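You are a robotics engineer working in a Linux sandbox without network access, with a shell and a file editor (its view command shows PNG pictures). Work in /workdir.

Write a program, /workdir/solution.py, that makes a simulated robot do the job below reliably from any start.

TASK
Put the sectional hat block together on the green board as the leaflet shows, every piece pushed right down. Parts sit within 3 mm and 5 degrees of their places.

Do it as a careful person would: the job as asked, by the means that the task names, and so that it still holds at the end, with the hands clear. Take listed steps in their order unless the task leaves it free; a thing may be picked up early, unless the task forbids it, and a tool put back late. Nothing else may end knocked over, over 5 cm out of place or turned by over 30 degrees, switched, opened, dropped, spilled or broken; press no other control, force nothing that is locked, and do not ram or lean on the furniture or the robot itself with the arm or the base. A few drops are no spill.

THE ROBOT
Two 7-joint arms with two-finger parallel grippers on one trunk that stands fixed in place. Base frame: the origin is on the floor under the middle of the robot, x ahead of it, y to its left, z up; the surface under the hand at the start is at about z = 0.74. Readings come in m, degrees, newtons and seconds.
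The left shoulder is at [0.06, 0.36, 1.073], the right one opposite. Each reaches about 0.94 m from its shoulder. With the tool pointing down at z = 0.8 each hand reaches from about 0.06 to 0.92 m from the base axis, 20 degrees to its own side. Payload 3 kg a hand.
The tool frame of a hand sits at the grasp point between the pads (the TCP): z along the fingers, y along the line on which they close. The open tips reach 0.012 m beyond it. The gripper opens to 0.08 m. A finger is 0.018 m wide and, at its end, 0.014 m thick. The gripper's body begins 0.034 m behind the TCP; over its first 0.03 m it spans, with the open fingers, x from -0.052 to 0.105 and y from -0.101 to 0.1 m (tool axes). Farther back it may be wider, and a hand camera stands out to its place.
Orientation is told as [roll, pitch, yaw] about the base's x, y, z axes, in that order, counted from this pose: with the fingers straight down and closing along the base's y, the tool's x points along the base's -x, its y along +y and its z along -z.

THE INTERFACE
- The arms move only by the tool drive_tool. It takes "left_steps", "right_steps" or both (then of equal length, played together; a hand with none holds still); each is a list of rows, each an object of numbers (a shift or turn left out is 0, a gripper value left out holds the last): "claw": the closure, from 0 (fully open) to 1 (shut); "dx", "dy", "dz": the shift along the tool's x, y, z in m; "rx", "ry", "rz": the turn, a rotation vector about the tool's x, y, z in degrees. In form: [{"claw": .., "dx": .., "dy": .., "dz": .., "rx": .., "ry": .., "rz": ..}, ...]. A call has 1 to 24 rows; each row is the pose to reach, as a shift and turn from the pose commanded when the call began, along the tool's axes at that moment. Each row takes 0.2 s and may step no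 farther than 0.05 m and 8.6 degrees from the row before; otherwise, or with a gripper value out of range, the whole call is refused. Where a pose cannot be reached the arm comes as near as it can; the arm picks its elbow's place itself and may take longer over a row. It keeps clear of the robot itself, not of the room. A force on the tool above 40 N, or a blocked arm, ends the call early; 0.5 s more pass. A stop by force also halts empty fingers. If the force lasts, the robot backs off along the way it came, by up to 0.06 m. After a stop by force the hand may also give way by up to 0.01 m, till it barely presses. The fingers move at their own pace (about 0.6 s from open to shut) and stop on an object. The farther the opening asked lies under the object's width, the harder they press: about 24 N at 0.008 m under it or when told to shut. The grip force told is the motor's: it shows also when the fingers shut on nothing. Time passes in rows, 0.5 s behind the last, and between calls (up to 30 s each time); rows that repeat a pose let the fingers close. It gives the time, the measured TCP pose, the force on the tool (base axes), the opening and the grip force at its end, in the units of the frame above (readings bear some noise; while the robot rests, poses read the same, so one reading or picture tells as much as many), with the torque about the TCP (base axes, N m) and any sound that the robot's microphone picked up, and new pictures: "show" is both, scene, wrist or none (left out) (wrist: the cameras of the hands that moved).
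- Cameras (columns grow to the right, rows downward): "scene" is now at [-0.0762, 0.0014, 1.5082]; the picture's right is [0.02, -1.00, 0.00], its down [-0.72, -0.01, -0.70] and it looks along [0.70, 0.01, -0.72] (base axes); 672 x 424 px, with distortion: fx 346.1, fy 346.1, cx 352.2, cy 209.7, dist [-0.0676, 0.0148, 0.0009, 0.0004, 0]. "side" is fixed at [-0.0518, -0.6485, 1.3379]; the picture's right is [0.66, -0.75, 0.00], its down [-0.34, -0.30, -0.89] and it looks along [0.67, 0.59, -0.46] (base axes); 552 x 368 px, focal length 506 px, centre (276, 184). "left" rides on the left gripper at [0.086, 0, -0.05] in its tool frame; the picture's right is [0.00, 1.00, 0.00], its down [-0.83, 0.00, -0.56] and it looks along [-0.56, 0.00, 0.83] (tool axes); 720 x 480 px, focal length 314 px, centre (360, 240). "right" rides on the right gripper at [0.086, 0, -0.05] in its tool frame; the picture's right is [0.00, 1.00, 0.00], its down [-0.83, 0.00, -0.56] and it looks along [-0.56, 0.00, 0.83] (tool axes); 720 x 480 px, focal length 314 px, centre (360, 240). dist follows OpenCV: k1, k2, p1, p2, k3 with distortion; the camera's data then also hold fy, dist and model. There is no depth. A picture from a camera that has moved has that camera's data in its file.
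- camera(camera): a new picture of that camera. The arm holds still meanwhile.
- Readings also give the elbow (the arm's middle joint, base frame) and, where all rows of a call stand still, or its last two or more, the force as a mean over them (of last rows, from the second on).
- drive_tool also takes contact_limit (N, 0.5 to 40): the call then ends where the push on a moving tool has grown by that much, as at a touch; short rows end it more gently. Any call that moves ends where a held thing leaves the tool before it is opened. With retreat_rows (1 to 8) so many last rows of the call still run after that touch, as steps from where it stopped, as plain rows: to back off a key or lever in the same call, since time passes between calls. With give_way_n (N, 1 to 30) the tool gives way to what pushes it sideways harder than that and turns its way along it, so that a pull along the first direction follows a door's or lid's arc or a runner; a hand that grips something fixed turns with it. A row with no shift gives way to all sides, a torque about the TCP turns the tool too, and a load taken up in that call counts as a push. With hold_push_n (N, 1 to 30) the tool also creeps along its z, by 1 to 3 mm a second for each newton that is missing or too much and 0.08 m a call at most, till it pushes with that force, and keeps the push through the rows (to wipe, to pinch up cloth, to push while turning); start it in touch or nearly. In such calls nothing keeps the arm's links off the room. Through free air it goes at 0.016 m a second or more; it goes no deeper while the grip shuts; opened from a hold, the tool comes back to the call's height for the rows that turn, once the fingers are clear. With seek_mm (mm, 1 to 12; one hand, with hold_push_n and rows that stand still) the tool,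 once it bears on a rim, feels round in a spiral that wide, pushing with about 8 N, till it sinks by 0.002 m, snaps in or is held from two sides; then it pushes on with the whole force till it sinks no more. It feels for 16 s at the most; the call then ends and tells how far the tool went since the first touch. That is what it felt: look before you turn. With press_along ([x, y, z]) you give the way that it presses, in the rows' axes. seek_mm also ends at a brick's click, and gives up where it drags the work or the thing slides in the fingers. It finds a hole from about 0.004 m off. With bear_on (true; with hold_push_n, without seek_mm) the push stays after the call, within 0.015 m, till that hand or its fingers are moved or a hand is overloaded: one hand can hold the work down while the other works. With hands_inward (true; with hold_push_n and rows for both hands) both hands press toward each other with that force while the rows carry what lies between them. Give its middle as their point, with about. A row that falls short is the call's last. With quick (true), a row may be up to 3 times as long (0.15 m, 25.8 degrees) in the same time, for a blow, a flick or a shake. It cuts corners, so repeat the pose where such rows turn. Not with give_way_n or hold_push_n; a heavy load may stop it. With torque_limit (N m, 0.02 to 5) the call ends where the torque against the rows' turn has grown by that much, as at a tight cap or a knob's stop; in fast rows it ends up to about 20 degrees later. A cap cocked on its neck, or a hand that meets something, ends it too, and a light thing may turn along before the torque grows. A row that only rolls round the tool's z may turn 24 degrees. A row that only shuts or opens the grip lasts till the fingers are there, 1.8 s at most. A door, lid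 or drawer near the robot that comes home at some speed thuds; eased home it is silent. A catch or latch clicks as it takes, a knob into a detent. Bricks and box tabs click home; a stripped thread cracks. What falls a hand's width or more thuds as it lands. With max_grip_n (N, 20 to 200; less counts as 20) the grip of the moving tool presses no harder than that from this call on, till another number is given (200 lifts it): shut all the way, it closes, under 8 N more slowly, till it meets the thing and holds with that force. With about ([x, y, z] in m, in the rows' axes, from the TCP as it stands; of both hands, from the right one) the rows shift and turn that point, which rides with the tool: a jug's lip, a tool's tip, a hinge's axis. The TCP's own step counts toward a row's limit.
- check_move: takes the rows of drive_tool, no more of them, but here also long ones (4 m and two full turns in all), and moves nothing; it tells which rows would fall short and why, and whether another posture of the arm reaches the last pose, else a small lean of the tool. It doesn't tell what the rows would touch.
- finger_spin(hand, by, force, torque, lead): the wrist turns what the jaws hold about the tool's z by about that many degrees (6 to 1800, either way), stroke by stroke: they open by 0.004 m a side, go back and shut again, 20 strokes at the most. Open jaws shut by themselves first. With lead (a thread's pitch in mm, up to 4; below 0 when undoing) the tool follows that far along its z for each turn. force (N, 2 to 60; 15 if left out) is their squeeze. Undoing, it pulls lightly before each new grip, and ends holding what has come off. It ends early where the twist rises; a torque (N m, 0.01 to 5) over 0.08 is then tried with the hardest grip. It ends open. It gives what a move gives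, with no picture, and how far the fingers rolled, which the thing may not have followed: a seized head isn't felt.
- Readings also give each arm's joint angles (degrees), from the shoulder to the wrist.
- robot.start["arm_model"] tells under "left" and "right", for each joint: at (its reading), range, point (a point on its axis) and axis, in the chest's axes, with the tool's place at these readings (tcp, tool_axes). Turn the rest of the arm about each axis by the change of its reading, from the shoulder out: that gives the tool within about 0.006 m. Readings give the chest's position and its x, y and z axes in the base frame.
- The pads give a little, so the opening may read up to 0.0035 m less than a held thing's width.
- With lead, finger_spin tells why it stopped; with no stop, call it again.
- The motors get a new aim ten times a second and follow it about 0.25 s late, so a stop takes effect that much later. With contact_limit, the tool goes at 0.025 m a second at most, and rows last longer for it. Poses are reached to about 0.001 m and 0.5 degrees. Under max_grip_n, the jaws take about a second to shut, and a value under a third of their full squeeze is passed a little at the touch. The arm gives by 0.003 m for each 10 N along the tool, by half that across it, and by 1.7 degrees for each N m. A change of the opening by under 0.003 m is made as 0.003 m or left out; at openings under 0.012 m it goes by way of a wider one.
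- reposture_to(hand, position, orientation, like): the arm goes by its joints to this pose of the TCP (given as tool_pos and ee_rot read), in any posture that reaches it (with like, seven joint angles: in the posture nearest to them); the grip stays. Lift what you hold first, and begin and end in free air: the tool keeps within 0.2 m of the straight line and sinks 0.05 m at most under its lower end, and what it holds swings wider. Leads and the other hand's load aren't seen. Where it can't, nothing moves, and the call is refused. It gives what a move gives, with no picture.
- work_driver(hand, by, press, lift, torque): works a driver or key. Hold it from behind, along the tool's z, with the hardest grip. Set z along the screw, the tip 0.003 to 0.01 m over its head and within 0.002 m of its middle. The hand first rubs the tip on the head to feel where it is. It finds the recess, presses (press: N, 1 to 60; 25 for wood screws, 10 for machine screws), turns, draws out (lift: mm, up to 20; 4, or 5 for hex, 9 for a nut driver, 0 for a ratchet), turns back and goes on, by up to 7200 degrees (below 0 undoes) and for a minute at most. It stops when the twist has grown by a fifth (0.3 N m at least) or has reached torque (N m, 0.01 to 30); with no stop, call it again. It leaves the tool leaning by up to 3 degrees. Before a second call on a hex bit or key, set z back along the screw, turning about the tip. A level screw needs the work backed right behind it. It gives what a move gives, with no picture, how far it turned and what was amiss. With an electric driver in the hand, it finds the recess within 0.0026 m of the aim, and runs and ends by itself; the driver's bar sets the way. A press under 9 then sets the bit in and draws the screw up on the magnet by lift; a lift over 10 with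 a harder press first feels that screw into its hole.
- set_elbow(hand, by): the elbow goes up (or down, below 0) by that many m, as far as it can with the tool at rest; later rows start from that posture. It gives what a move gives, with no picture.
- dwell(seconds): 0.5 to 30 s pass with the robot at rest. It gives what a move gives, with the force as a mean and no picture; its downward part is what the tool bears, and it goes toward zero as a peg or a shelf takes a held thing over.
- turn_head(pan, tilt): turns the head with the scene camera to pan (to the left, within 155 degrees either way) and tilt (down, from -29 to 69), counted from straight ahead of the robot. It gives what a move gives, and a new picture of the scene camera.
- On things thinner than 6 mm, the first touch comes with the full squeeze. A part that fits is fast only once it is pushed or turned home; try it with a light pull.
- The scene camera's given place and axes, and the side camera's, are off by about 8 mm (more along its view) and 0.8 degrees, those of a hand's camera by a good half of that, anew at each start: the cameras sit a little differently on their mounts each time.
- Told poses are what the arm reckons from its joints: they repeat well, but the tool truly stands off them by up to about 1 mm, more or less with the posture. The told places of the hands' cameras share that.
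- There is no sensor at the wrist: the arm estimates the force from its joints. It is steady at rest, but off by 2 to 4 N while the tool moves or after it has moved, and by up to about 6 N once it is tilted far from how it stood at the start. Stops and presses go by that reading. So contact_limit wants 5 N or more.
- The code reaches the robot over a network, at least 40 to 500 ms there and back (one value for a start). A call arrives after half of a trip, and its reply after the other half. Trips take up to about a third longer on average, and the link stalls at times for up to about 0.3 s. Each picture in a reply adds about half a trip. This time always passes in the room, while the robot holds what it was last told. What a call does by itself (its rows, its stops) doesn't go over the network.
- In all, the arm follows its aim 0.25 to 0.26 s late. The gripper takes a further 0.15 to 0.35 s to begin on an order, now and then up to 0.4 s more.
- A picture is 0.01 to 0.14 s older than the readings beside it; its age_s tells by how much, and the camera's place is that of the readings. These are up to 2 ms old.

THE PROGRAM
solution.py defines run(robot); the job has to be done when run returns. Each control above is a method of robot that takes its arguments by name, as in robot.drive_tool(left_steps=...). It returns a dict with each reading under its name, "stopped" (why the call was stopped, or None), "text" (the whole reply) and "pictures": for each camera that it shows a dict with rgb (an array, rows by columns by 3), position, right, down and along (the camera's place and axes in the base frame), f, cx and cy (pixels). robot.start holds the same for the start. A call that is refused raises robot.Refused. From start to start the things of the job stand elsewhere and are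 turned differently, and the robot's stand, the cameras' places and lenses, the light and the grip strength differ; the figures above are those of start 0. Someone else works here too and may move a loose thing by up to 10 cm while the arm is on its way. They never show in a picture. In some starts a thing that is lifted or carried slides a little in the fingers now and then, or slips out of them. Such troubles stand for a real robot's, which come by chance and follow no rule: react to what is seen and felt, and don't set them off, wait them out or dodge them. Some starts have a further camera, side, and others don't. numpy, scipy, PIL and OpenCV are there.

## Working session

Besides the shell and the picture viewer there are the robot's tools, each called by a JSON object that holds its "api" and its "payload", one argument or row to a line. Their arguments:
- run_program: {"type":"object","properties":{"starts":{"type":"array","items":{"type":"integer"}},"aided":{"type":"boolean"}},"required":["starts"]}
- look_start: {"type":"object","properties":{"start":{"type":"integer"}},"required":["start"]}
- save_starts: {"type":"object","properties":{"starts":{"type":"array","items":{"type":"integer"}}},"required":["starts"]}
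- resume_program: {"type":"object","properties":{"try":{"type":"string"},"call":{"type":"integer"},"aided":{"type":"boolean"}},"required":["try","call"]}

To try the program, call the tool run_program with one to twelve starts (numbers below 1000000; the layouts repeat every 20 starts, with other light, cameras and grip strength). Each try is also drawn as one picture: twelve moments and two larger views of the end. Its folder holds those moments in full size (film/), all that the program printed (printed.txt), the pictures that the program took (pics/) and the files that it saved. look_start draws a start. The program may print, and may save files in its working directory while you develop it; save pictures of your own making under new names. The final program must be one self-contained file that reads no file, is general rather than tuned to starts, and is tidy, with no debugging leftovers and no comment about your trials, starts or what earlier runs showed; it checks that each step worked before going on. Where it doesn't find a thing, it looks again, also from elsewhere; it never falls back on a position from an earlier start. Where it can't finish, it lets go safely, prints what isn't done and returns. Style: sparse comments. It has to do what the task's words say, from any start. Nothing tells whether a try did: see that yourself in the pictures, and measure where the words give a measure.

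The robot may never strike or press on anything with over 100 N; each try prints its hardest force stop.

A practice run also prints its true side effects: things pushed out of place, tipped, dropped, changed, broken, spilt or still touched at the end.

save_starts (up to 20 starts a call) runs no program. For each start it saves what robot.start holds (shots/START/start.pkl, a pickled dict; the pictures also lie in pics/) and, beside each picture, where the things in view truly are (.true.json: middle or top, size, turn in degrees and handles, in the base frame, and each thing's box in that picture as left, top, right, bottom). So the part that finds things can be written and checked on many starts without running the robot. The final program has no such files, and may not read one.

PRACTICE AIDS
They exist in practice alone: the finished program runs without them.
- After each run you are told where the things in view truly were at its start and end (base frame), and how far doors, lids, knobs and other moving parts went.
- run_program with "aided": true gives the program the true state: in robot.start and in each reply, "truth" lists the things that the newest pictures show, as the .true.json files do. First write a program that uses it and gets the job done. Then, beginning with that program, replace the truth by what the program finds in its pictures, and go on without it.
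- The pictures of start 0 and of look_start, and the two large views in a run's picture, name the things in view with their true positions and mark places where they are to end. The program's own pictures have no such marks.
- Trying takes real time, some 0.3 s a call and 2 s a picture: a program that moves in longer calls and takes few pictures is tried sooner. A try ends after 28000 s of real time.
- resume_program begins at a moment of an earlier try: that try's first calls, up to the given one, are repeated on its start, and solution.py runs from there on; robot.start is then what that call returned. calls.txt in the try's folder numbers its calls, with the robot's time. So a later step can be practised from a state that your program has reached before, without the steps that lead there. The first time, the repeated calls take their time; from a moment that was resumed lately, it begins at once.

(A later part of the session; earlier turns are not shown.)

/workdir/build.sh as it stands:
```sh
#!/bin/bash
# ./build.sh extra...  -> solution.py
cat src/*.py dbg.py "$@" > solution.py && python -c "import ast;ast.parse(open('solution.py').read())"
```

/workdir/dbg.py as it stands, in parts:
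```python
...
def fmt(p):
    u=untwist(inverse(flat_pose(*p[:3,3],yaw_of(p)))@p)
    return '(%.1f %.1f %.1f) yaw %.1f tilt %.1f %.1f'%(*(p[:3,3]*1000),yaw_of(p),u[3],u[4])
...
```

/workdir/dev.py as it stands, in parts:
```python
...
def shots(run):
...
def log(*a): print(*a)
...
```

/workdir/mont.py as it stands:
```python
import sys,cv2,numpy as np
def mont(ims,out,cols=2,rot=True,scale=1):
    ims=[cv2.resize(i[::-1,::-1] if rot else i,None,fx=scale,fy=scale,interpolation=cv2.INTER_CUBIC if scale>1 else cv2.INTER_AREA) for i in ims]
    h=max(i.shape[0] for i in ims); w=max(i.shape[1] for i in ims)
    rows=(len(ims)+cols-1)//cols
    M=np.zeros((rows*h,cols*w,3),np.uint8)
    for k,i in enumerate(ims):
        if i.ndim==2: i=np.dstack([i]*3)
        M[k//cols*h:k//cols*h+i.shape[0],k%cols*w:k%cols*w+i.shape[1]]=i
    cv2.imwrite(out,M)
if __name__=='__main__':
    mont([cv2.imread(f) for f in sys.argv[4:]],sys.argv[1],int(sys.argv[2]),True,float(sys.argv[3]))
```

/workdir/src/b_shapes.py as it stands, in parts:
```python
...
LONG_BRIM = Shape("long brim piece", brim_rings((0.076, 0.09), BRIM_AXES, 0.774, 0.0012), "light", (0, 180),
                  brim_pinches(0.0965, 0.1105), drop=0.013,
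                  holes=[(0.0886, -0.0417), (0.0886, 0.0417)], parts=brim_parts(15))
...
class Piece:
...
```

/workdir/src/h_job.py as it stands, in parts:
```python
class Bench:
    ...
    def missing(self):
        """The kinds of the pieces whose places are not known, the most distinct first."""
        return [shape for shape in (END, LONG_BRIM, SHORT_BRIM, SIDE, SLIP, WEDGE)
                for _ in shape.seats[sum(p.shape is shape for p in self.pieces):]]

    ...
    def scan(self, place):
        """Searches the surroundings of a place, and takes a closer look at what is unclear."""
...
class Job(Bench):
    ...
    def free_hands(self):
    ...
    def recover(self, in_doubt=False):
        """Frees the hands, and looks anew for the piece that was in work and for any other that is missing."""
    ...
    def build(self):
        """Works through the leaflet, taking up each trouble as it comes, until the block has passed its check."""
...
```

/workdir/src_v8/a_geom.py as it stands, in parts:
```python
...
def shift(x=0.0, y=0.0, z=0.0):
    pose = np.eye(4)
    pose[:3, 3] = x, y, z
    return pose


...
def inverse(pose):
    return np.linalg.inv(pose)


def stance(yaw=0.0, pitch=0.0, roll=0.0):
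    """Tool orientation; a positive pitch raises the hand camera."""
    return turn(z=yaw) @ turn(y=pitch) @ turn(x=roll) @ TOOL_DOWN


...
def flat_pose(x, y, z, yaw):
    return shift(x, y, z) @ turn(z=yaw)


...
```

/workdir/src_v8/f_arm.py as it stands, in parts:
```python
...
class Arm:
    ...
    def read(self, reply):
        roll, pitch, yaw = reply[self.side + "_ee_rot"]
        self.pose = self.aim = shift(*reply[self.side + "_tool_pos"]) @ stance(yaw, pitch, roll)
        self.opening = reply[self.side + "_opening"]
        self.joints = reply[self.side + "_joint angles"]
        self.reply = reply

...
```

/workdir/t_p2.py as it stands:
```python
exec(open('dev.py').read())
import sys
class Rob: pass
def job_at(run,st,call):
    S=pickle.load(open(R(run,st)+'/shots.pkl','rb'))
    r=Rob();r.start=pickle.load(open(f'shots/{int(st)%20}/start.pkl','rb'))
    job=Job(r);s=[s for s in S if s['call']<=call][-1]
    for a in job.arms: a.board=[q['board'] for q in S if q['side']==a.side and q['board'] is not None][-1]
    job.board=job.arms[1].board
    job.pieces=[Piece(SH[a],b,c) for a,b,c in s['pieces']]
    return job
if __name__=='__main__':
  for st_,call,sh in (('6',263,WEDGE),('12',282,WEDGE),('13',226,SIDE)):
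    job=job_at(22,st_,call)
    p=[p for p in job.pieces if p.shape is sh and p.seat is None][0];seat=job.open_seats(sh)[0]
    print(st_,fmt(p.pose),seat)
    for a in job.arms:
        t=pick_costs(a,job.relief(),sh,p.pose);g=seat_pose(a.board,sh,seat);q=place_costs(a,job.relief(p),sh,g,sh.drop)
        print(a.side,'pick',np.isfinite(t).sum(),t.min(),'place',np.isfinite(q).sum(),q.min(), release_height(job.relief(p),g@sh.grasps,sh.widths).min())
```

```bash
cd /workdir && cat > t70.py <<'EOF'
exec(open('dev.py').read())
import re
for f in sorted(glob.glob('runs/0*/log.txt')):
    run=f[:-8];L=open(f).read().split('\n')
    try: S=pickle.load(open(run+'/shots.pkl','rb'))
    except Exception: continue
    try: J=open(run+'/joints.txt').read().split('\n')
    except Exception: continue
    for i,l in enumerate(L):
        m=re.match(r'\[(\d+)\] TROUBLE the (\w+ brim piece) slipped',l)
        if not m: continue
        c=int(m[1]);s=[s for s in S if s['call']<=c and s['tag']=='take']
        if not s: continue
        s=s[-1];side=s['side'][0]
        P=min([p for n,p,seat in s['pieces'] if n==m[2]],key=lambda p:np.linalg.norm(p[:3,3]-s['tool'][:3,3]))
        held=inverse(s['tool'])@P
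        j=[j for j in J if j and int(j.split()[0])<=c and j.split()[2]==side][-1]
        pos,rot=[eval(x) for x in re.findall(r'\[[^\]]*\]',j)[:2]]
        before=shift(*np.array(pos)/1e3)@stance(rot[2],rot[1],rot[0])@held
        fd=[x for x in L[i:i+40] if 'found '+m[2] in x]
        if fd: print(run[5:],m[2][:5],fmt(before)[:45],'->',fd[0].split('piece')[1][:50])
EOF
python t70.py
```

```text
023_start14 long  (590.2 279.8 789.8) yaw 89.4 tilt -0.1 0.0 ->  (581.9 256.0 739.7) yaw 99.4 tilt 0.0 -0.0 0.88 d
025_start15 short (742.3 175.0 794.1) yaw 160.5 tilt 0.0 0.4 ->  (773.0 219.9 739.6) yaw 127.1 tilt -0.0 0.0 0.76 
025_start6 short (447.0 279.4 751.5) yaw 58.9 tilt -0.1 0.1 ->  (449.0 323.2 739.4) yaw 79.6 tilt -0.0 -0.0 0.72 
026_start0 long  (777.6 25.3 838.0) yaw 0.6 tilt 0.2 0.0 ->  (765.5 81.1 773.2) yaw 0.4 tilt -6.0 -16.2 0.73 d
026_start0 short (557.0 468.3 799.6) yaw 94.9 tilt -0.1 0.1 ->  (623.7 468.6 739.7) yaw 94.7 tilt -0.0 -0.0 0.7 d
026_start1 long  (633.6 21.8 837.0) yaw 7.7 tilt 0.3 -0.0 ->  (505.5 -30.7 757.3) yaw -179.6 tilt 0.5 -0.6 0.76
026_start18 long  (726.8 19.8 834.5) yaw -0.5 tilt 0.2 -0.1 ->  (708.8 35.3 770.1) yaw -0.1 tilt 0.4 -23.3 0.8 d 
026_start18 short (543.8 -80.3 842.0) yaw -90.8 tilt -0.0 0.6 ->  (486.8 -63.2 752.0) yaw -112.6 tilt 9.3 3.8 0.73 
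026_start3 long  (606.3 21.0 835.6) yaw -179.9 tilt 0.1 0.3 ->  (576.4 22.3 757.2) yaw -179.9 tilt 0.0 -0.5 0.8 d
026_start3 short (641.8 149.8 841.5) yaw 90.1 tilt -0.3 -0.1 ->  (598.4 180.3 750.4) yaw 97.5 tilt 2.4 19.0 0.73 d
026_start7 long  (607.1 19.2 835.4) yaw -180.0 tilt -0.1 0.1 ->  (561.3 17.2 754.5) yaw 179.8 tilt 0.3 29.3 0.69 d
026_start7 short (493.6 339.9 800.0) yaw 100.8 tilt -0.2 -0.1 ->  (500.2 393.1 739.6) yaw 105.5 tilt -0.0 -0.0 0.75
026_start8 long  (499.7 219.3 820.2) yaw 90.1 tilt -0.1 0.0 ->  (565.0 217.5 739.3) yaw 90.3 tilt 0.0 -0.0 0.83 d
026_start8 short (592.8 122.4 840.6) yaw 90.1 tilt -0.0 0.1 ->  (595.5 267.9 739.4) yaw -98.3 tilt -0.0 0.0 0.83 
028_start59 long  (576.0 111.3 760.1) yaw 88.9 tilt -0.2 -0.1 ->  (619.8 113.6 739.7) yaw 90.0 tilt 0.0 -0.0 0.85 d
040_start121 long  (432.0 170.3 760.9) yaw 90.2 tilt 0.3 -0.3 ->  (484.6 168.1 739.6) yaw 92.3 tilt 0.0 -0.0 0.86 n
043_start131 long  (606.7 -29.5 836.1) yaw 180.0 tilt -0.0 0.1 ->  (493.0 -29.2 739.6) yaw 3.6 tilt -0.0 0.0 0.86 no
043_start131 short (676.8 82.3 841.0) yaw 90.0 tilt 0.1 0.0 ->  (626.7 97.4 757.6) yaw 90.7 tilt -0.2 -0.1 0.75 n
043_start132 long  (575.2 37.8 838.0) yaw -178.9 tilt 0.3 -0.1 ->  (529.4 65.9 739.4) yaw 177.8 tilt 0.0 -0.0 0.81 n
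043_start135 long  (822.7 118.0 842.3) yaw 26.1 tilt 3.4 2.4 ->  (819.2 181.6 753.4) yaw 39.3 tilt -9.1 7.0 0.78 n
043_start135 short (560.0 343.9 760.7) yaw 81.1 tilt -0.1 -0.0 ->  (581.7 380.9 739.6) yaw 84.1 tilt -0.0 -0.0 0.71 
043_start135 short (514.8 264.0 800.2) yaw 83.9 tilt -0.1 -0.1 ->  (539.7 307.1 739.5) yaw 84.9 tilt -0.0 -0.0 0.73 
043_start136 long  (417.3 -80.2 817.6) yaw -179.9 tilt 0.1 -0.2 ->  (373.5 -80.8 739.4) yaw -179.9 tilt -0.0 -0.0 0.8
043_start136 short (436.2 327.0 800.6) yaw 88.0 tilt 0.0 0.1 ->  (438.6 368.7 739.7) yaw 85.8 tilt -0.0 0.0 0.79 n
051_start151 short (496.6 -11.1 788.9) yaw -39.0 tilt -4.7 -1.0 ->  (486.9 29.9 739.8) yaw -37.1 tilt 0.0 -0.0 0.74 n
051_start151 short (486.8 29.8 760.2) yaw -37.3 tilt 0.3 -0.3 ->  (487.2 28.8 739.8) yaw -37.3 tilt 0.0 -0.0 0.77 n
051_start152 long  (647.9 218.6 772.2) yaw 89.9 tilt 0.1 -0.2 ->  (690.2 215.5 740.0) yaw 92.0 tilt -0.0 -0.0 0.76 
051_start153 short (650.6 479.4 761.1) yaw 82.1 tilt 0.0 0.1 ->  (650.1 479.5 739.6) yaw 83.4 tilt 0.0 -0.0 0.8 no
051_start156 short (593.3 -182.2 799.5) yaw -89.7 tilt -0.1 -0.2 ->  (576.7 -188.9 775.3) yaw -93.2 tilt -1.8 32.0 0.7
052_start163 long  (565.6 219.1 762.8) yaw 90.1 tilt 0.2 -0.1 ->  (591.2 211.5 739.8) yaw 85.1 tilt -0.0 -0.0 0.86 
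053_start161 long  (442.8 -31.4 841.9) yaw 180.0 tilt -0.3 -0.9 ->  (399.5 -31.0 739.8) yaw 179.6 tilt 0.0 0.0 0.84 n
053_start161 short (426.6 211.3 835.7) yaw 90.0 tilt 0.0 -0.1 ->  (427.6 263.0 739.8) yaw 87.5 tilt -0.0 0.0 0.78 n
053_start165 long  (435.6 -40.5 835.6) yaw 179.9 tilt -0.1 0.1 ->  (393.8 -16.6 739.4) yaw 179.2 tilt 0.0 -0.0 0.85 
053_start169 short (535.0 467.9 760.1) yaw 96.9 tilt -0.1 0.2 ->  (584.1 496.0 739.4) yaw 99.3 tilt -0.0 -0.0 0.74 
053_start175 long  (649.6 20.4 850.0) yaw -178.9 tilt -0.2 0.2 ->  (510.3 20.3 739.6) yaw -12.4 tilt -0.0 0.0 0.79 n
053_start179 short (636.8 54.5 853.8) yaw 90.0 tilt 0.1 0.0 ->  (598.0 77.6 750.5) yaw 98.5 tilt 2.9 20.5 0.72 no
```

```bash
cd /workdir && python mkres.py 53 175 65 && python - <<'EOF'
s=open('/workdir/res.py').read()
s=s.replace("if self.missing(): self.free_hands();self.scan(np.array([] or self.board[:2,3]))","self.piece=Piece(LONG_BRIM,flat_pose(.6496,.0204,.85,-178.9));self.pieces.append(self.piece);self.recover()")
open('/workdir/res.py','w').write(s)
EOF
tail -8 res.py | cut -c1-200; ./build.sh aid.py res.py
```

```text
[('long brim piece', '(739.5 380.2 739.9) yaw 90.2 tilt 0.0 -0.0', None), ('short brim piece', '(739.8 299.8 739.9) yaw 90.4 tilt 0.0 0.0', None), ('short brim piece', '(635.3 477.3 739.9) yaw 81.4 tilt 0.0 -0.0', None), ('crown end piece', '(639.8 -177.0 740.1) yaw -111.0 tilt -0.0 -0.0', None), ('crown end piece', '(640.9 -285.9 740.2) yaw -91.0 tilt 0.0 -0.0', None), ('crown side piece', '(789.4 -176.8 740.0) yaw 18.9 tilt -0.0 -0.0', None), ('crown side piece', '(824.4 -355.6 740.1) yaw -0.1 tilt -0.0 0.0', None), ('sizing slip', '(714.4 -401.7 745.0) yaw -67.1 tilt -0.0 0.0', None), ('sizing slip', '(728.6 -434.8 744.9) yaw -67.1 tilt -0.0 -0.0', None), ('crown wedge',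 '(758.0 -286.9 740.0) yaw -163.3 tilt -0.0 0.0', None)]
    for k,v in RES['arms'][side].items(): setattr(self,k,np.array(v))
Arm.__init__=ai
def fb(self):
    self.board=self.arms[1].board;self.slots=[np.array(p) for p in RES['slots']]
    self.pieces=[Piece(SH[a],np.array(b),c) for a,b,c in RES['pieces']]
    CALLS[0]=65
    self.piece=Piece(LONG_BRIM,flat_pose(.6496,.0204,.85,-178.9));self.pieces.append(self.piece);self.recover()
Bench.find_board=fb
```

{"api": "resume_program", "payload": {
  "try": "053_start175",
  "call": 65
}}

```text
start 175: the program ran to its end; ended at 1059 s after 436 calls; force stops 0; side effects: none; picture: runs/054_start175/film.png
truly, at the start (base frame, m): long brim piece middle [0.733, 0.213, 0.752], turned -2.0 degrees; short brim piece middle [0.74, 0.3, 0.752], turned 90.0 degrees; crown end piece middle [0.639, -0.178, 0.777], turned -111.0 degrees; crown side piece middle [0.789, -0.176, 0.777], turned -71.0 degrees; sizing slip middle [0.715, -0.402, 0.782], turned -67.0 degrees; long brim piece middle [0.74, 0.38, 0.752], turned 0.0 degrees; short brim piece middle [0.637, 0.478, 0.752], turned 81.0 degrees; crown end piece middle [0.64, -0.287, 0.777], turned -91.0 degrees; crown side piece middle [0.825, -0.355, 0.777], turned -90.0 degrees; sizing slip middle [0.729, -0.435, 0.782], turned -67.0 degrees; crown wedge middle [0.757, -0.287, 0.777], turned -73.0 degrees; slip holder middle [0.722, -0.418, 0.751], turned -67.0 degrees
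truly, at the end (base frame, m): long brim piece middle [0.827, 0.021, 0.77], turned -90.0 degrees; short brim piece middle [0.741, -0.077, 0.77], turned -90.0 degrees; crown end piece middle [0.742, 0.079, 0.795], turned 90.0 degrees; crown side piece middle [0.695, 0.021, 0.795], turned 90.0 degrees; sizing slip middle [0.74, 0.047, 0.795], turned 90.0 degrees; long brim piece middle [0.656, 0.02, 0.77], turned 90.0 degrees; short brim piece middle [0.742, 0.117, 0.77], turned 90.0 degrees; crown end piece middle [0.742, -0.039, 0.795], turned -90.0 degrees; crown side piece middle [0.789, 0.02, 0.795], turned -90.0 degrees; sizing slip middle [0.744, -0.006, 0.795], turned -90.0 degrees; crown wedge middle [0.742, 0.02, 0.795], turned 90.0 degrees; yellow felt flower middle [0.655, 0.58, 0.746], turned -67.0 degrees; red felt flower middle [0.655, 0.665, 0.746], turned -90.0 degrees
truly, parts that move: iron heat dial turns from 0 (shut) to 270 (open) degrees: 0 at the start, 0 to 0 on the way, 0 at the end
Looking again: the right hand did not get through: out of reach.
The hat block is together.
```

```bash
cd /workdir && sed -n 1,45p runs/054_start175/log.txt | cut -c1-190
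```

```text
[75]   found long brim piece (510.5 20.3 739.9) yaw -12.4 tilt -0.0 0.0 0.78 none
[75]   roll (649.6 20.4 850.0) yaw -178.9 tilt 0.0 0.0 now (510.5 20.3 763.9) yaw -132.4 tilt 90.0 155.9 -1.0
[75] == long brim piece seat 0 right cost 36.1 G [10, 0, 2] ax 0 tool [78, 18, -4] skew 0 AIR (427.7 -14.2 851.6) yaw 156.7 tilt 93.8 20.9 from (510.5 20.3 763.9) yaw -132.4 tilt 90.0 155.9
[79]   pre [0.3, -1.8, 0.1, 0.0, -0.0, 0.6] 0.7
[81]   pre [0.5, -1.8, 0.0, -0.0, -0.0, 0.8] 0.68
[86]   shut [-0.3, -0.2, 0.0, -0.1, -0.0, 0.2] 0.78 0.0408
[89]    short: right hand out of reach, approached as far as the arm can: row 1
[90]    short: right hand out of reach, approached as far as the arm can: row 10 (row 10: joint 6, 7 at its end (1 is at the shoulder); short by 0.003 m and 4.0 degrees)
[91]    short: right hand out of reach, approached as far as the arm can: row 1
[92]    short: right hand out of reach, approached as far as the arm can: row 2 (row 2: joint 6, 7 at its end (1 is at the shoulder); short by 0.011 m and 4.0 degrees)
[93]    short: right hand out of reach, approached as far as the arm can: row 1
[94]    short: right hand out of reach, approached as far as the arm can: row 1 (row 1: joint 6, 7 at its end (1 is at the shoulder); short by 0.005 m and 1.0 degrees)
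[95]    short: right hand out of reach, approached as far as the arm can: row 1
[96]    short: right hand out of reach, approached as far as the arm can: row 1 (row 1: joint 6, 7 at its end (1 is at the shoulder); short by 0.004 m and 1.0 degrees)
[97]    short: right hand out of reach, approached as far as the arm can: row 1
[97] TROUBLE the right hand did not get through: out of reach 
[99]    short: right hand out of reach, approached as far as the arm can: row 1
[101]    short: right hand out of reach, approached as far as the arm can: row 1
[102]   held [0.0, 0.1, 0.2, -0.0, -0.1, 0.2] 0.78 [0.0, 0.0, 0.2, -0.1, -0.1, 0.3] 0.79 
[108]    short: right hand out of reach, approached as far as the arm can: row 1
[112]    short: left hand out of reach, approached as far as the arm can: row 1
[115]    short: left hand out of reach, approached as far as the arm can: row 1
[120]   found long brim piece (491.7 29.9 739.5) yaw -85.7 tilt -0.0 0.0 0.81 none
[120]   roll (503.5 31.4 790.4) yaw -89.6 tilt 161.9 -1.0 now (491.7 29.9 763.5) yaw -125.4 tilt 169.3 61.1 -1.0
[120] == long brim piece seat 0 right cost 35.5 G [9, 0, 2] ax 0 tool [184, 2, -24] skew 0 AIR (427.6 -13.0 850.8) yaw 158.9 tilt 91.3 18.1 from (491.7 29.9 763.5) yaw -125.4 tilt 169.3 61.1
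[125]   pre [-0.6, -0.3, 0.1, 0.0, 0.0, 0.7] 0.77
[127]   pre [-0.5, -0.1, 0.3, 0.0, 0.0, 0.7] 0.84
[132]   shut [-0.5, 0.1, 0.5, 0.0, -0.0, -0.1] 0.92 0.0408
[135]    short: right hand out of reach, approached as far as the arm can: row 1
[137]    short: right hand out of reach, approached as far as the arm can: row 1
[138]   held [-0.0, -0.1, 0.2, 0.0, -0.2, 0.1] 0.61 [-0.0, -0.1, 0.2, 0.0, -0.2, 0.1] 0.61 
[138]   hand over 12.1 gap 8.5 [ 85. -61.  16.]
[141]   pre [1.2, -0.7, -0.0, 0.1, 0.4, 0.3] 0.8
[146]   shut [-0.3, -0.3, 0.7, 0.1, -0.2, -0.2] 0.77 0.0398
[149]    short: right hand out of reach, approached as far as the arm can: row 10 (row 10: joint 5, 6 at its end (1 is at the shoulder); short by 0.025 m and 7.0 degrees)
[150]    short: right hand out of reach, approached as far as the arm can: row 1
[151]    short: right hand out of reach, approached as far as the arm can: row 1 (row 1: joint 5, 6 at its end (1 is at the shoulder); short by 0.008 m and 2.0 degrees)
[152]    short: right hand out of reach, approached as far as the arm can: row 1
[153]    short: right hand out of reach, approached as far as the arm can: row 1 (row 1: joint 5, 6, 7 at its end (1 is at the shoulder); short by 0.008 m and 2.0 degrees)
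[154]    short: right hand out of reach, approached as far as the arm can: row 1
[155]    short: right hand out of reach, approached as far as the arm can: row 1 (row 1: joint 5, 6, 7 at its end (1 is at the shoulder); short by 0.008 m and 2.0 degrees)
[156]    short: right hand out of reach, approached as far as the arm can: row 1
[157]    short: right hand out of reach, approached as far as the arm can: row 1 (row 1: joint 5, 6, 7 at its end (1 is at the shoulder); short by 0.02 m and 0.0 degrees)
[158]    short: right hand out of reach, approached as far as the arm can: row 1 (row 1: joint 5, 6, 7 at its end (1 is at the shoulder); short by 0.02 m and 0.0 degrees)
[159]    short: right hand out of reach, approached as far as the arm can: row 1 (row 1: joint 5, 6, 7 at its end (1 is at the shoulder); short by 0.019 m and 0.0 degrees)
```

```bash
cd /workdir && sed -n 46,75p runs/054_start175/log.txt | cut -c1-170; sed -n '10,30p;55,100p' runs/054_start175/joints.txt | cut -c1-130; sed -n 135,260p src/f_arm.py
```

```text
[161]   held [-0.0, -0.0, 0.0, 0.0, -0.0, -0.1] 0.79 [-0.0, -0.0, 0.0, 0.0, -0.0, -0.1] 0.79 
[164]   held [-0.4, -0.2, -0.6, -0.3, -1.1, 0.3] 0.59 [-0.6, -0.4, -1.1, -0.3, -1.9, 0.8] 0.59 
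[164]   board [0.4, -0.6, 0.4, -0.0, 0.0, 0.1] 0.8
[166]   down early 0.0 [-0.2, -0.7, 0.3, -0.3, -0.3, -0.4] F [-2.5, -0.7, 1.9] open 39.4 t 376
[172]   press 0.1 F [-4.4, 2.4, 5.9] open 0.0 t 388
[175]   inspect [-0.9, 0.3, 0.0, -0.0, -0.0, 0.4] 0.78
[175] == long brim piece seat 180 left cost 0.8 G [9, 11, 16] ax 0 tool [-175, 0, 0] skew 0  from (739.5 380.2 739.9) yaw 90.2 tilt 0.0 -0.0
[179]   pre [0.1, -0.0, -0.1, 0.0, 0.0, 0.1] 0.77
[181]   pre [0.0, 0.1, -0.2, 0.0, 0.0, 0.1] 0.78
[186]   shut [0.2, 0.1, 0.1, -0.0, 0.2, -0.4] 0.74 0.0394
[190]   held [0.0, 0.0, 0.0, -0.1, -0.0, 0.3] 0.72 [0.0, 0.0, 0.0, -0.1, -0.0, 0.3] 0.72 
[190]   board [0.5, 0.5, 0.2, -0.0, -0.0, 0.1] 0.8
[192]   down early 0.0 [-1.0, 0.1, -0.3, -0.1, -0.1, 0.1] F [0.7, 0.2, -3.3] open 39.4 t 426
[198]   press 0.2 F [-4.3, 2.0, 5.2] open 0.0 t 436
[201]   inspect [-0.6, -0.5, -0.1, -0.0, -0.0, 0.3] 0.69
[201] == short brim piece seat 90 left cost 0.0 G [12, 0, 16] ax 0 tool [-9, 0, 0] skew 0  from (635.3 477.3 739.9) yaw 81.4 tilt 0.0 -0.0
[203]    short: left hand out of reach, approached as far as the arm can: row 1
[205]   pre [0.6, -0.9, -0.1, 0.0, 0.0, -0.0] 0.79
[207]   pre [0.9, -1.3, 0.0, 0.0, -0.0, -0.1] 0.79
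[212]   shut [0.5, -0.3, 0.1, 0.2, 0.1, 1.0] 0.76 0.0411
[216]   held [-0.0, -0.0, 0.0, -0.2, 0.1, -0.0] 0.7 [-0.0, -0.0, 0.0, -0.2, 0.1, -0.0] 0.7 
[216]   board [1.1, -0.4, 0.2, -0.0, 0.0, 0.1] 0.61
[218]   down early 0.0 [-0.2, -0.4, -0.1, 0.1, 0.1, -0.2] F [-2.0, 2.1, 0.4] open 41.1 t 473
[224]   press -0.0 F [-3.4, 0.9, 5.1] open 0.0 t 483
[227]   inspect [-1.4, -0.6, 0.0, 0.0, -0.0, 0.1] 0.7
[227] == short brim piece seat -90 left cost 2.9 G [11, 9, 22] ax 0 tool [-173, -3, 24] skew 0  from (739.8 299.8 739.9) yaw 90.4 tilt 0.0 0.0
[231]   pre [0.5, -0.5, -0.1, -0.0, 0.0, -0.2] 0.8
[233]   pre [0.4, 0.0, -0.1, -0.0, 0.0, -0.2] 0.74
[238]   shut [0.3, 0.5, 0.2, 0.1, 0.1, -0.2] 0.67 0.0398
[242]   held [-0.0, -0.2, 0.1, 0.1, 0.1, 0.0] 0.66 [-0.0, -0.2, 0.1, 0.1, 0.1, 0.0] 0.66 
82 drive r [521, 20, 788] [0, -18, 77] [15, 36, 22, 125, -2, 9, -44] el [291, -267, 1284]
83 drive r [521, 20, 788] [0, -18, 77] [15, 36, 22, 125, -2, 9, -44] el [291, -267, 1284]
84 drive r [521, 20, 761] [0, -18, 77] [16, 40, 21, 123, -2, 6, -44] el [303, -260, 1267]
85 drive r [521, 20, 761] [0, -18, 77] [16, 40, 21, 123, -2, 6, -44] el [303, -260, 1267]
87 drive r [521, 20, 794] [0, -18, 77] [14, 35, 23, 125, -2, 9, -44] el [288, -269, 1288]
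88 drive r [488, 17, 844] [-44, 14, 179] [-8, 41, 32, 133, -55, -23, -114] el [323, -351, 1267]
89 set_e r [488, 17, 844] [-44, 14, 179] [-1, 39, 25, 131, -62, -26, -104] el [317, -329, 1272]
90 drive r [471, 14, 855] [-11, 60, -117] [-24, 56, 47, 140, -42, -32, -209] el [353, -423, 1204]
91 set_e r [470, 14, 856] [-11, 60, -117] [-24, 56, 47, 140, -42, -32, -209] el [353, -423, 1203]
92 drive r [467, 12, 856] [-9, 61, -114] [-24, 56, 47, 140, -44, -32, -209] el [353, -425, 1203]
93 set_e r [467, 12, 856] [-9, 61, -114] [-24, 56, 47, 140, -44, -32, -209] el [353, -425, 1203]
94 drive r [465, 10, 855] [-7, 61, -111] [-24, 56, 46, 140, -45, -32, -210] el [352, -428, 1202]
95 set_e r [466, 10, 856] [-7, 61, -111] [-25, 56, 46, 140, -45, -32, -210] el [352, -428, 1203]
96 drive r [464, 9, 856] [-6, 61, -110] [-25, 56, 46, 141, -46, -32, -210] el [352, -429, 1202]
97 set_e r [464, 9, 856] [-6, 61, -110] [-25, 56, 46, 141, -46, -32, -210] el [352, -429, 1202]
98 drive r [505, 2, 815] [-29, -16, 140] [-10, 40, 45, 135, 7, -6, -120] el [313, -346, 1279]
99 set_e r [505, 2, 814] [-29, -16, 140] [35, 28, 6, 125, 88, 16, -179] el [234, -227, 1315]
100 drive r [502, 22, 806] [0, 0, 0] [82, 40, -41, 117, 42, 39, 14] el [149, -119, 1274]
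101 set_e r [502, 22, 806] [0, 0, 0] [59, 32, -18, 119, 18, 32, 29] el [201, -171, 1299]
103 drive r [502, 22, 806] [0, 0, 0] [60, 32, -18, 119, 18, 32, 29] el [201, -171, 1299]
104 drive r [502, 22, 788] [0, 0, 0] [58, 34, -16, 118, 19, 30, 28] el [208, -165, 1289]
137 set_e r [418, -10, 849] [-23, -61, 101] [-51, 84, 64, 132, -163, 8, 50] el [317, -561, 1068]
139 drive l [444, 93, 937] [19, 61, 97] [-7, 7, 23, 142, 74, 64, 46] el [177, 341, 1377]
140 drive l [435, 60, 918] [19, 61, 96] [-4, 10, 25, 141, 78, 60, 44] el [192, 333, 1370]
142 drive l [431, 52, 912] [20, 61, 98] [-3, 11, 26, 141, 80, 59, 44] el [197, 331, 1368]
143 drive l [431, 52, 912] [20, 61, 98] [-3, 11, 26, 141, 80, 59, 44] el [197, 331, 1368]
144 drive l [420, 8, 890] [20, 61, 98] [-2, 17, 31, 139, 85, 52, 41] el [221, 322, 1354]
145 drive l [420, 8, 890] [20, 61, 97] [-2, 17, 31, 139, 85, 52, 41] el [221, 322, 1355]
147 drive r [418, -10, 849] [-23, -61, 101] [-51, 85, 64, 132, -163, 8, 50] el [317, -562, 1067]
148 drive r [394, -96, 893] [-23, -61, 101] [-70, 79, 63, 147, -142, 3, 24] el [235, -635, 1098]
149 drive r [375, -288, 955] [18, -27, 39] [-99, 23, 92, 144, -163, -33, 116] el [123, -490, 1366]
150 set_e r [375, -288, 956] [18, -27, 39] [-99, 23, 92, 144, -163, -33, 116] el [123, -490, 1366]
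151 drive r [375, -290, 955] [17, -27, 39] [-100, 22, 93, 144, -163, -33, 116] el [121, -487, 1368]
152 set_e r [375, -290, 955] [17, -27, 39] [-100, 22, 93, 144, -163, -33, 116] el [121, -487, 1368]
153 drive r [375, -292, 956] [18, -26, 38] [-100, 22, 93, 144, -163, -33, 116] el [122, -486, 1368]
154 set_e r [375, -292, 956] [18, -26, 38] [-100, 22, 93, 144, -163, -33, 116] el [122, -486, 1368]
155 drive r [374, -294, 956] [17, -26, 38] [-101, 21, 94, 145, -163, -33, 116] el [119, -483, 1370]
156 set_e r [374, -293, 956] [17, -26, 38] [-101, 21, 94, 145, -163, -33, 116] el [119, -483, 1370]
157 drive r [374, -293, 957] [17, -26, 38] [-102, 21, 95, 145, -163, -33, 116] el [118, -482, 1370]
158 drive r [374, -293, 959] [17, -26, 38] [-103, 21, 96, 145, -162, -33, 116] el [116, -481, 1371]
159 drive r [374, -292, 961] [17, -26, 38] [-104, 21, 97, 145, -162, -33, 116] el [115, -480, 1372]
160 repos r [360, -480, 1020] [0, 0, 0] [-28, -38, 7, 162, 5, 56, -26] el [-51, -289, 1372]
162 drive l [578, 48, 829] [-33, -18, -21] [3, 32, 26, 121, 62, 21, -60] el [287, 311, 1303]
163 drive l [829, 64, 814] [0, -30, -69] [12, 64, 10, 63, 25, 38, -72] el [370, 280, 1139]
165 drive l [829, 63, 814] [0, -29, -69] [13, 64, 9, 62, 24, 39, -71] el [369, 277, 1137]
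166 drive l [829, 63, 777] [0, -29, -70] [12, 69, 10, 58, 24, 38, -72] el [374, 276, 1108]
167 drive l [829, 63, 775] [-1, -29, -69] [13, 70, 10, 58, 24, 38, -71] el [374, 276, 1107]
168 drive l [829, 64, 806] [-1, -29, -69] [12, 65, 10, 61, 24, 39, -71] el [371, 278, 1131]
169 drive l [829, 64, 817] [-1, -29, -69] [12, 64, 10, 62, 24, 40, -70] el [370, 279, 1138]
170 drive l [831, 22, 823] [0, -24, -24] [34, 65, -16, 62, 23, 31, -12] el [338, 200, 1134]
171 drive l [831, 22, 823] [0, -24, -24] [34, 65, -16, 62, 23, 31, -12] el [338, 200, 1134]
172 drive l [831, 22, 797] [0, -24, -24] [33, 68, -15, 60, 23, 30, -12] el [342, 201, 1114]
173 drive l [832, 23, 818] [0, -24, -24] [33, 66, -15, 62, 23, 31, -12] el [340, 201, 1130]
174 drive l [800, 36, 948] [0, -10, -24] [35, 53, -18, 61, 17, 59, -7] el [321, 212, 1202]
176 drive l [763, 211, 907] [5, -1, -100] [18, 38, -8, 90, 8, 48, -92] el [308, 289, 1273]
177 drive l [727, 388, 866] [0, 0, -174] [-5, 35, 3, 100, -2, 45, -176] el [308, 377, 1285]
178 drive l [727, 388, 866] [0, 0, -174] [-5, 35, 2, 100, -2, 45, -176] el [308, 377, 1285]
180 drive l [728, 389, 790] [0, 0, -175] [-4, 43, 2, 98, -2, 39, -176] el [336, 377, 1246]
182 drive l [728, 389, 786] [0, 0, -175] [-4, 44, 2, 98, -2, 38, -176] el [338, 377, 1243]
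183 drive l [728, 389, 786] [0, 0, -175] [-4, 44, 2, 98, -2, 38, -176] el [338, 377, 1243]
184 drive l [729, 389, 756] [0, 0, -175] [-4, 48, 2, 96, -2, 36, -176] el [349, 379, 1225]
185 drive l [729, 389, 756] [0, 0, -175] [-4, 48, 2, 96, -2, 36, -176] el [349, 379, 1225]
187 drive l [728, 389, 776] [0, 0, -175] [-4, 45, 2, 97, -2, 38, -176] el [341, 379, 1238]
188 drive l [538, 208, 776] [0, 0, -132] [24, 26, -5, 135, 7, 18, -119] el [258, 281, 1320]
189 drive l [647, 8, 812] [0, 0, -84] [44, 44, -16, 94, 16, 44, -63] el [274, 181, 1243]
191 drive l [646, 8, 813] [0, 0, -84] [44, 44, -16, 94, 16, 44, -63] el [274, 181, 1243]
192 drive l [647, 9, 774] [0, 0, -84] [43, 49, -14, 92, 17, 41, -63] el [285, 176, 1221]
                self.move(moved(self.pose, max(1.0 - self.pose[2, 3], 0) * UP))
                if self.pose[2, 3] < 0.9:
                    raise
        if not self.is_at(self.rest, 0.02, 10) or abs(self.joints[2]) > 20 or self.is_twisted():
            self.reposture(self.rest, [-20, -40, 0, 160, 0, 65, -20])
        if self.is_at(self.rest, 0.02, 10) and self.is_twisted():
            self.unwind()

    def reposture(self, pose, like):
        with suppress(self.robot.Refused):
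            position = pose[:3, 3].tolist()
            self.read(self.robot.reposture_to(hand=self.side, position=position, orientation=[0, 0, 0], like=like))

    def unwind(self):
        """Turns the joints back step by step, at a place where the upper arm stands upright."""
        spot, natural = moved(self.rest, (0.24, -0.1 * self.sign, 0.05)), np.array([0, 0, 0, 120, 0, 61, 0])
        self.move(spot)
        for step in (35, 35, 35, 35, 35, 360):
            self.reposture(spot, (self.joints + np.clip(natural - self.joints, -step, step)).tolist())
        self.move(self.rest)

    def rise(self, height):
        self.go(shift(z=height) @ self.aim, 0.015)

    def grip(self, opening):
        self.drive([self.aim] * 2, opening)

    def look(self):
        view = View(self.robot.camera(camera=self.side)["pictures"][self.side], self.mount, self.balance)
        view.tool = view.told @ inverse(self.camera)
        for corners in finger_corners(self.opening):
            grown = corners + 0.0015 * np.sign(corners - corners.mean(0))
            view.solids.append((hull_planes(grown), view.tool))
            cv2.fillConvexPoly(view.fingers, cv2.convexHull(view.project(apply(view.tool, grown)).astype(np.int32)), 1)
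        return view

    def viewpoint(self, relief, target, distance, yaw, pitch):
        """A free and reachable tool pose, near the wished yaw and pitch, that looks at the target."""
        sight = np.array([-np.sin(np.radians(22)), 0, np.cos(np.radians(22))])
        offsets = np.array(list(product(range(-180, 180, 15), range(-30, 31, 10), (0, 0.05, 0.1))))
        poses = np.array([shift(*target) @ stance(yaw + a, pitch + b)
                          @ shift(*(-(distance + c) * sight - self.camera[:3, 3])) for a, b, c in offsets])
        cost = ((offsets / [30, 12, 0.04]) ** 2).sum(1) + self.strain(poses)
        cost[(relief.clearance(poses, hand_points(0.08)) < 0.012) | (poses[:, 2, 3] < TABLE_Z + 0.11)] = np.inf
        return poses[cost.argmin()] if np.isfinite(cost.min()) else None

    def fingertips(self, relief, spots):
        """The best tool pose for touching the first spot with the closed fingertips and going on through
        the others, and its cost."""
        offsets = np.array(list(product(range(-180, 180, 15), range(-36, 37, 6))))
        yaw = self.angles(self.pose)[0]
        tools = np.array([shift(z=0.009 * abs(np.sin(np.radians(b)))) @ stance(yaw + a, b) @ shift(z=-0.012)
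                          for a, b in offsets])
        cost = ((offsets / [120, 12]) ** 2).sum(1)
        for spot in spots:
            cost += self.strain(moved(tools, spot)) / len(spots)
            cost[relief.clearance(moved(tools, spot), HAND_POINTS[HAND_POINTS[:, 2] < 0]) < 0.003] = np.inf
        return cost.min(), moved(tools[cost.argmin()], spots[0])

    def stroke(self, relief, tool, offset, push, level=True):
        """Feels for a top with the closed fingertips and draws them along it, pushing down with so many N."""
        self.travel(relief, shift(z=0.03) @ tool)
        self.grip(0)
        self.move(shift(z=-0.015) @ tool, 0.004, contact_limit=6)
        log("  touch %.1f" % ((self.pose[2, 3] - tool[2, 3]) * 1e3), st(self))
        step = min(np.linalg.norm(offset) / 8, 0.005)
        if level:
            self.drive(self.line(moved(self.pose, offset - GIVE * push * UP), step))
        else:
            self.drive(self.line(moved(self.aim, offset), step), 0, hold_push_n=push, press_along=self.downward())
        log("  dragged", mm(untwist(inverse(tool) @ self.pose)), st(self))
        self.rise(0.04)

    def routes(self, relief, goal, points, asides):
        """Ways to the goal in three legs, of which the middle one turns the hand, and their costs; asides tell
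        where the legs meet. A load stays low, and is best kept off other things and off the table's edges."""
        first, last = self.coordinates(self.pose), self.coordinates(goal)
        stops = LEGS @ np.array([[first, first + a, last + b, last] for a, b in asides])
        turns = np.array([leaning(*angles) for angles in stops[0, :, 3:]])
        level = stops[..., 2] - relief.clearance(moved(turns, stops[..., :3]), points, bool(self.load)) + 0.02
        steps = np.linalg.norm(np.diff(stops, axis=1) * [1, 1, 0, 0.001, 0.001, 0.001], axis=-1)
        if self.load:
            along = np.pad(steps.cumsum(1), ((0, 0), (1, 0)))
            # A load may slide down in the fingers, so it gets more room over things than over the bare table.
            level += np.clip(level - (TABLE_Z + 0.02 - apply(turns, points)[..., 2].min(-1)), 0, 0.012)
            level[:, -1] = last[2]
            slopes = 3 * np.maximum(np.abs(along[:, None] - along[..., None]) - 0.035, 0)
            stops[..., 2] = (level[:, None] - slopes).max(-1)
        else:
            stops[..., 2] = np.maximum(stops[..., 2], level.max(1, keepdims=True))
        poses = moved(turns, stops[..., :3])
        steps = np.c_[stops[:, 0, 2] - first[2], np.hypot(steps, np.diff(stops[..., 2]))]
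        harm = 0.1 + (relief.fall_risk(poses @ self.load.held, self.load.piece.shape) if self.load else 0)
        strain = np.minimum(self.strain(poses), 100)
        return stops, (steps * harm).sum(1) + 0.02 * (strain.mean(1) + strain.max(1))

    def route(self, relief, goal, opening):
        points = hand_points(0.08 if opening else self.opening)
        if self.load:
            points = np.vstack([points, apply(self.load.held, self.load.piece.shape.skin)])
        choices, best = ASIDES if self.load else ASIDES[:4], [ASIDES[0], ASIDES[3]]
        for end in (0, 1, 0):
            asides = np.array([best] * len(choices))
            asides[:, end] = choices
            best = asides[self.routes(relief, goal, points[::3], asides)[1].argmin()]
        return self.routes(relief, goal, points, [best])[0][0]

    def travel(self, relief, goal, opening=None):
        """Goes up as far as it must, across and down."""
        for _ in range(4):
            if self.is_at(goal):
                break
            stops = self.route(relief, goal, opening)
            if stops[0, 2] > self.pose[2, 3] + 0.002:
                self.rise(stops[0, 2] - self.pose[2, 3])
            stops = [self.coordinates(self.aim), *stops[1:], self.coordinates(goal)]
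            poses = poses_along(stops, 0.02 if self.load else 0.03)
            for batch in np.array_split(poses, len(poses) // 24 + 1):
                arrived = self.drive(batch, opening) and self.is_at(batch[-1])
                self.lift_elbow()
                if not arrived:
                    break
            if self.stopped:
                break
        if self.stopped or not self.is_at(goal):
            self.fail(goal)
```

```bash
cd /workdir && cat > mkroll.py <<'EOF'
import sys,os
run,st,call,shape,x,y,z,yaw=sys.argv[1:9]
os.system(f'python mkres.py {run} {st} {call} >/dev/null')
s=open('/workdir/res.py').read()
s=s.replace("if self.missing(): self.free_hands();self.scan(np.array([] or self.board[:2,3]))",f"self.piece=Piece({shape},flat_pose({x},{y},{z},{yaw}));self.pieces.append(self.piece);self.recover()")
open('/workdir/res.py','w').write(s)
os.system('./build.sh aid.py res.py')
EOF
python mkroll.py 43 131 66 LONG_BRIM .6067 -.0295 .836 180; grep -n "slipped" runs/026_start8/log.txt runs/026_start1/log.txt
```

```text
runs/026_start8/log.txt:21:[64] TROUBLE the long brim piece slipped out of the fingers
runs/026_start8/log.txt:56:[152] TROUBLE the short brim piece slipped out of the fingers
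runs/026_start8/log.txt:96:[241] TROUBLE the crown end piece slipped out of the fingers
runs/026_start8/log.txt:126:[320] TROUBLE the crown side piece slipped out of the fingers
runs/026_start1/log.txt:33:[91] TROUBLE the long brim piece slipped out of the fingers
```

{"api": "resume_program", "payload": {
  "try": "043_start131",
  "call": 66
}}

```text
start 131: the program ran to its end; ended at 1053 s after 471 calls; force stops 2, the hardest at 47 N; side effects: none; picture: runs/055_start131/film.png
truly, at the start (base frame, m): long brim piece middle [0.69, 0.17, 0.752], turned 0.0 degrees; short brim piece middle [0.69, 0.25, 0.752], turned 90.0 degrees; crown end piece middle [0.642, -0.231, 0.777], turned -86.0 degrees; crown side piece middle [0.777, -0.264, 0.777], turned -93.0 degrees; sizing slip middle [0.621, -0.417, 0.782], turned -82.0 degrees; long brim piece middle [0.69, 0.33, 0.752], turned 0.0 degrees; short brim piece middle [0.631, 0.414, 0.752], turned 91.0 degrees; crown end piece middle [0.498, -0.334, 0.777], turned 86.0 degrees; crown side piece middle [0.708, -0.338, 0.777], turned -155.0 degrees; sizing slip middle [0.626, -0.452, 0.782], turned -82.0 degrees; crown wedge middle [0.655, -0.521, 0.777], turned 146.0 degrees; slip holder middle [0.624, -0.434, 0.751], turned -82.0 degrees
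truly, at the end (base frame, m): long brim piece middle [0.778, -0.03, 0.77], turned -90.0 degrees; short brim piece middle [0.692, -0.127, 0.77], turned -90.0 degrees; crown end piece middle [0.692, 0.03, 0.795], turned 90.0 degrees; crown side piece middle [0.645, -0.029, 0.795], turned 90.0 degrees; sizing slip middle [0.693, -0.002, 0.795], turned 90.0 degrees; long brim piece middle [0.606, -0.03, 0.77], turned 90.0 degrees; short brim piece middle [0.692, 0.067, 0.77], turned 90.0 degrees; crown end piece middle [0.691, -0.089, 0.795], turned -90.0 degrees; crown side piece middle [0.739, -0.029, 0.795], turned -90.0 degrees; sizing slip middle [0.694, -0.055, 0.795], turned -90.0 degrees; crown wedge middle [0.692, -0.028, 0.795], turned -90.0 degrees; yellow felt flower middle [0.605, 0.53, 0.746], turned -67.0 degrees; slip holder middle [0.624, -0.434, 0.751], turned -82.0 degrees; red felt flower middle [0.605, 0.615, 0.746], turned -90.0 degrees; blue felt flower middle [0.69, 0.53, 0.746], turned -21.0 degrees; pink felt flower middle [0.69, 0.615, 0.746], turned -44.0 degrees
Looking again: the long brim piece is no longer in its place.
Looking again: the right hand did not get through: stopped in row 18 (left hand): the force on the tool passed its limit at 41 N (the readings are from after the stop); the commanded pose is now the measured one.
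Looking again: the short brim piece slipped out of the fingers.
The hat block is together.
```

```bash
cd /workdir && sed -n 1,52p runs/055_start131/log.txt | cut -c1-200; cat runs/055_start131/printed.txt | cut -c1-200
```

```text
[70]    short: right hand out of reach, approached as far as the arm can: row 1
[73]    short: right hand out of reach, approached as far as the arm can: row 1
[76]    short: right hand out of reach, approached as far as the arm can: row 1
[81]   found long brim piece (493.0 -29.4 739.7) yaw 3.6 tilt -0.0 0.0 0.84 none
[81]   roll (606.7 -29.5 836.0) yaw 180.0 tilt 0.0 0.0 now (493.0 -29.4 763.7) yaw -121.3 tilt 83.3 159.6 -1.0
[81] == long brim piece seat 0 right cost 36.0 G [10, 0, 2] ax 0 tool [94, 18, 1] skew 0 AIR (427.7 -14.2 851.6) yaw 156.7 tilt 93.8 20.9 from (493.0 -29.4 763.7) yaw -121.3 tilt 83.3 159.6
[83]    short: right hand out of reach, approached as far as the arm can: row 1
[85]   pre [0.7, -0.6, 0.2, 0.0, 0.0, -0.3] 0.88
[87]   pre [0.6, -0.6, 0.2, 0.0, 0.0, -0.3] 0.02
[87] TROUBLE the long brim piece is no longer in its place 
[99]   found long brim piece (492.6 32.5 739.7) yaw 3.3 tilt -0.0 -0.0 0.85 none
[99]   roll (493.0 -29.4 763.7) yaw -121.3 tilt 83.3 159.6 now (492.6 32.5 763.7) yaw 74.7 tilt 146.2 -105.0 -1.0
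[99] == long brim piece seat 0 right cost 36.0 G [10, 0, 2] ax 0 tool [93, 18, 1] skew 0 AIR (427.7 -14.2 851.6) yaw 156.7 tilt 93.8 20.9 from (492.6 32.5 763.7) yaw 74.7 tilt 146.2 -105.0
[102]   pre [0.8, 0.0, 0.2, 0.0, 0.0, -0.3] 0.88
[104]   pre [1.1, -0.1, -0.1, 0.0, -0.0, -0.0] 0.88
[109]   shut [-0.7, 0.0, 0.2, 0.0, -0.1, 0.2] 0.92 0.0407
[112]    short: right hand out of reach, approached as far as the arm can: row 1
[113]    short: right hand out of reach, approached as far as the arm can: row 10 (row 10: joint 6, 7 at its end (1 is at the shoulder); short by 0.003 m and 3.0 degrees)
[114]    short: right hand out of reach, approached as far as the arm can: row 1
[116]    short: right hand out of reach, approached as far as the arm can: row 1
[117]   held [0.1, 0.0, 0.1, -0.1, -0.0, 0.1] 0.91 [0.1, 0.0, 0.2, -0.1, -0.0, 0.1] 0.91 
[117]   hand over 12.0 gap 8.8 [ 83. -64.  17.]
[120]   pre [-1.6, -0.4, 0.1, 0.2, 0.5, 0.0] 0.81
[125]   shut [-1.0, -0.9, 0.3, 0.0, -0.3, 0.2] 0.7 0.0398
[127]    stop: stopped in row 18 (left hand): the force on the tool passed its limit at 41 N (the readings are from after the stop); the commanded pose is now the me
[127]    go failed: at [397.0, -29.0, 861.0] [163.0, 64.0, -14.0] goal [395.0, -100.0, 889.0] [-91.0, 64.0, -17.0] strain 1.1 8.0 [-62.6, 94.7, 60.4, 140.5, -141.4, 11.2, -59.0]
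[127] TROUBLE the right hand did not get through: stopped in row 18 (left hand): the force on the tool passed its limit at 41 N (the readings are from after the stop); the commanded pose is now the me
[129]    stop: stopped in row 10 (right hand): the force on the tool passed its limit at 47 N (the readings are from after the stop) (hand on the other arm); the com
[130]    stop: stopped in row 13 (left hand): the force on the tool changed by as much as was asked (hand on the other arm); the commanded pose now lies on the row's
[135]    short: right hand out of reach, approached as far as the arm can: row 1
[136]    short: right hand out of reach, approached as far as the arm can: row 4 (row 4: joint 5, 6 at its end (1 is at the shoulder); short by 0.016 m and 6.0 degrees)
[137]    short: right hand out of reach, approached as far as the arm can: row 1
[138]    short: right hand out of reach, approached as far as the arm can: row 1 (row 1: joint 5, 6 at its end (1 is at the shoulder); short by 0.006 m and 2.0 degrees)
[139]    short: right hand out of reach, approached as far as the arm can: row 1
[140]    short: right hand out of reach, approached as far as the arm can: row 1 (row 1: joint 5, 6 at its end (1 is at the shoulder); short by 0.005 m and 2.0 degrees)
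[141]    short: right hand out of reach, approached as far as the arm can: row 1
[142]    short: right hand out of reach, approached as far as the arm can: row 1 (row 1: joint 5, 6 at its end (1 is at the shoulder); short by 0.024 m and 0.0 degrees)
[143]    short: right hand out of reach, approached as far as the arm can: row 1 (row 1: joint 5, 6 at its end (1 is at the shoulder); short by 0.023 m and 0.0 degrees)
[144]    short: right hand out of reach, approached as far as the arm can: row 1 (row 1: joint 5, 6 at its end (1 is at the shoulder); short by 0.022 m and 0.0 degrees)
[149]    short: right hand out of reach, approached as far as the arm can: row 1
[156]   found long brim piece (480.8 -29.9 739.8) yaw 34.0 tilt -0.0 -0.0 0.9 none
[156]   roll (479.1 -32.6 762.2) yaw 31.5 tilt -5.2 30.8 now (480.8 -29.9 739.8) yaw 34.0 tilt -0.0 -0.0 1.0
[156] == long brim piece seat 180 left cost 0.9 G [8, 22, 16] ax 0 tool [-170, 0, 0] skew 0  from (689.8 330.2 739.9) yaw 89.8 tilt 0.0 -0.0
[161]   pre [0.2, 0.0, -0.2, 0.0, 0.0, 0.0] 0.88
[163]   pre [0.2, 0.3, -0.4, 0.0, 0.0, 0.0] 0.84
[168]   shut [-0.1, -0.2, 0.2, -0.0, 0.4, -0.0] 0.8 0.0405
[172]   held [-0.0, 0.0, 0.0, -0.2, -0.0, -0.1] 0.72 [-0.1, 0.1, 0.1, -0.4, -0.0, -0.2] 0.73 
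[172]   board [0.7, -1.0, 0.2, -0.0, -0.0, -0.0] 0.94
[174]   down early 0.0 [-0.3, 0.2, -0.0, -0.2, -0.1, -0.1] F [1.8, 0.2, 3.0] open 40.5 t 387
[180]   press 0.1 F [-2.3, -0.3, 7.6] open 0.0 t 397
[183]   inspect [-1.1, 0.2, -0.0, -0.0, -0.0, 0.2] 0.76
[183] == long brim piece seat 0 left cost 5.4 G [-2, 53, 16] ax 0 tool [-30, -6, -10] skew 0  from (480.8 -29.9 739.8) yaw 34.0 tilt -0.0 -0.0
Looking again: the long brim piece is no longer in its place.
Looking again: the right hand did not get through: stopped in row 18 (left hand): the force on the tool passed its limit at 41 N (the readings are from after the stop); the commanded pose is now the m
Looking again: the short brim piece slipped out of the fingers.
The hat block is together.
```

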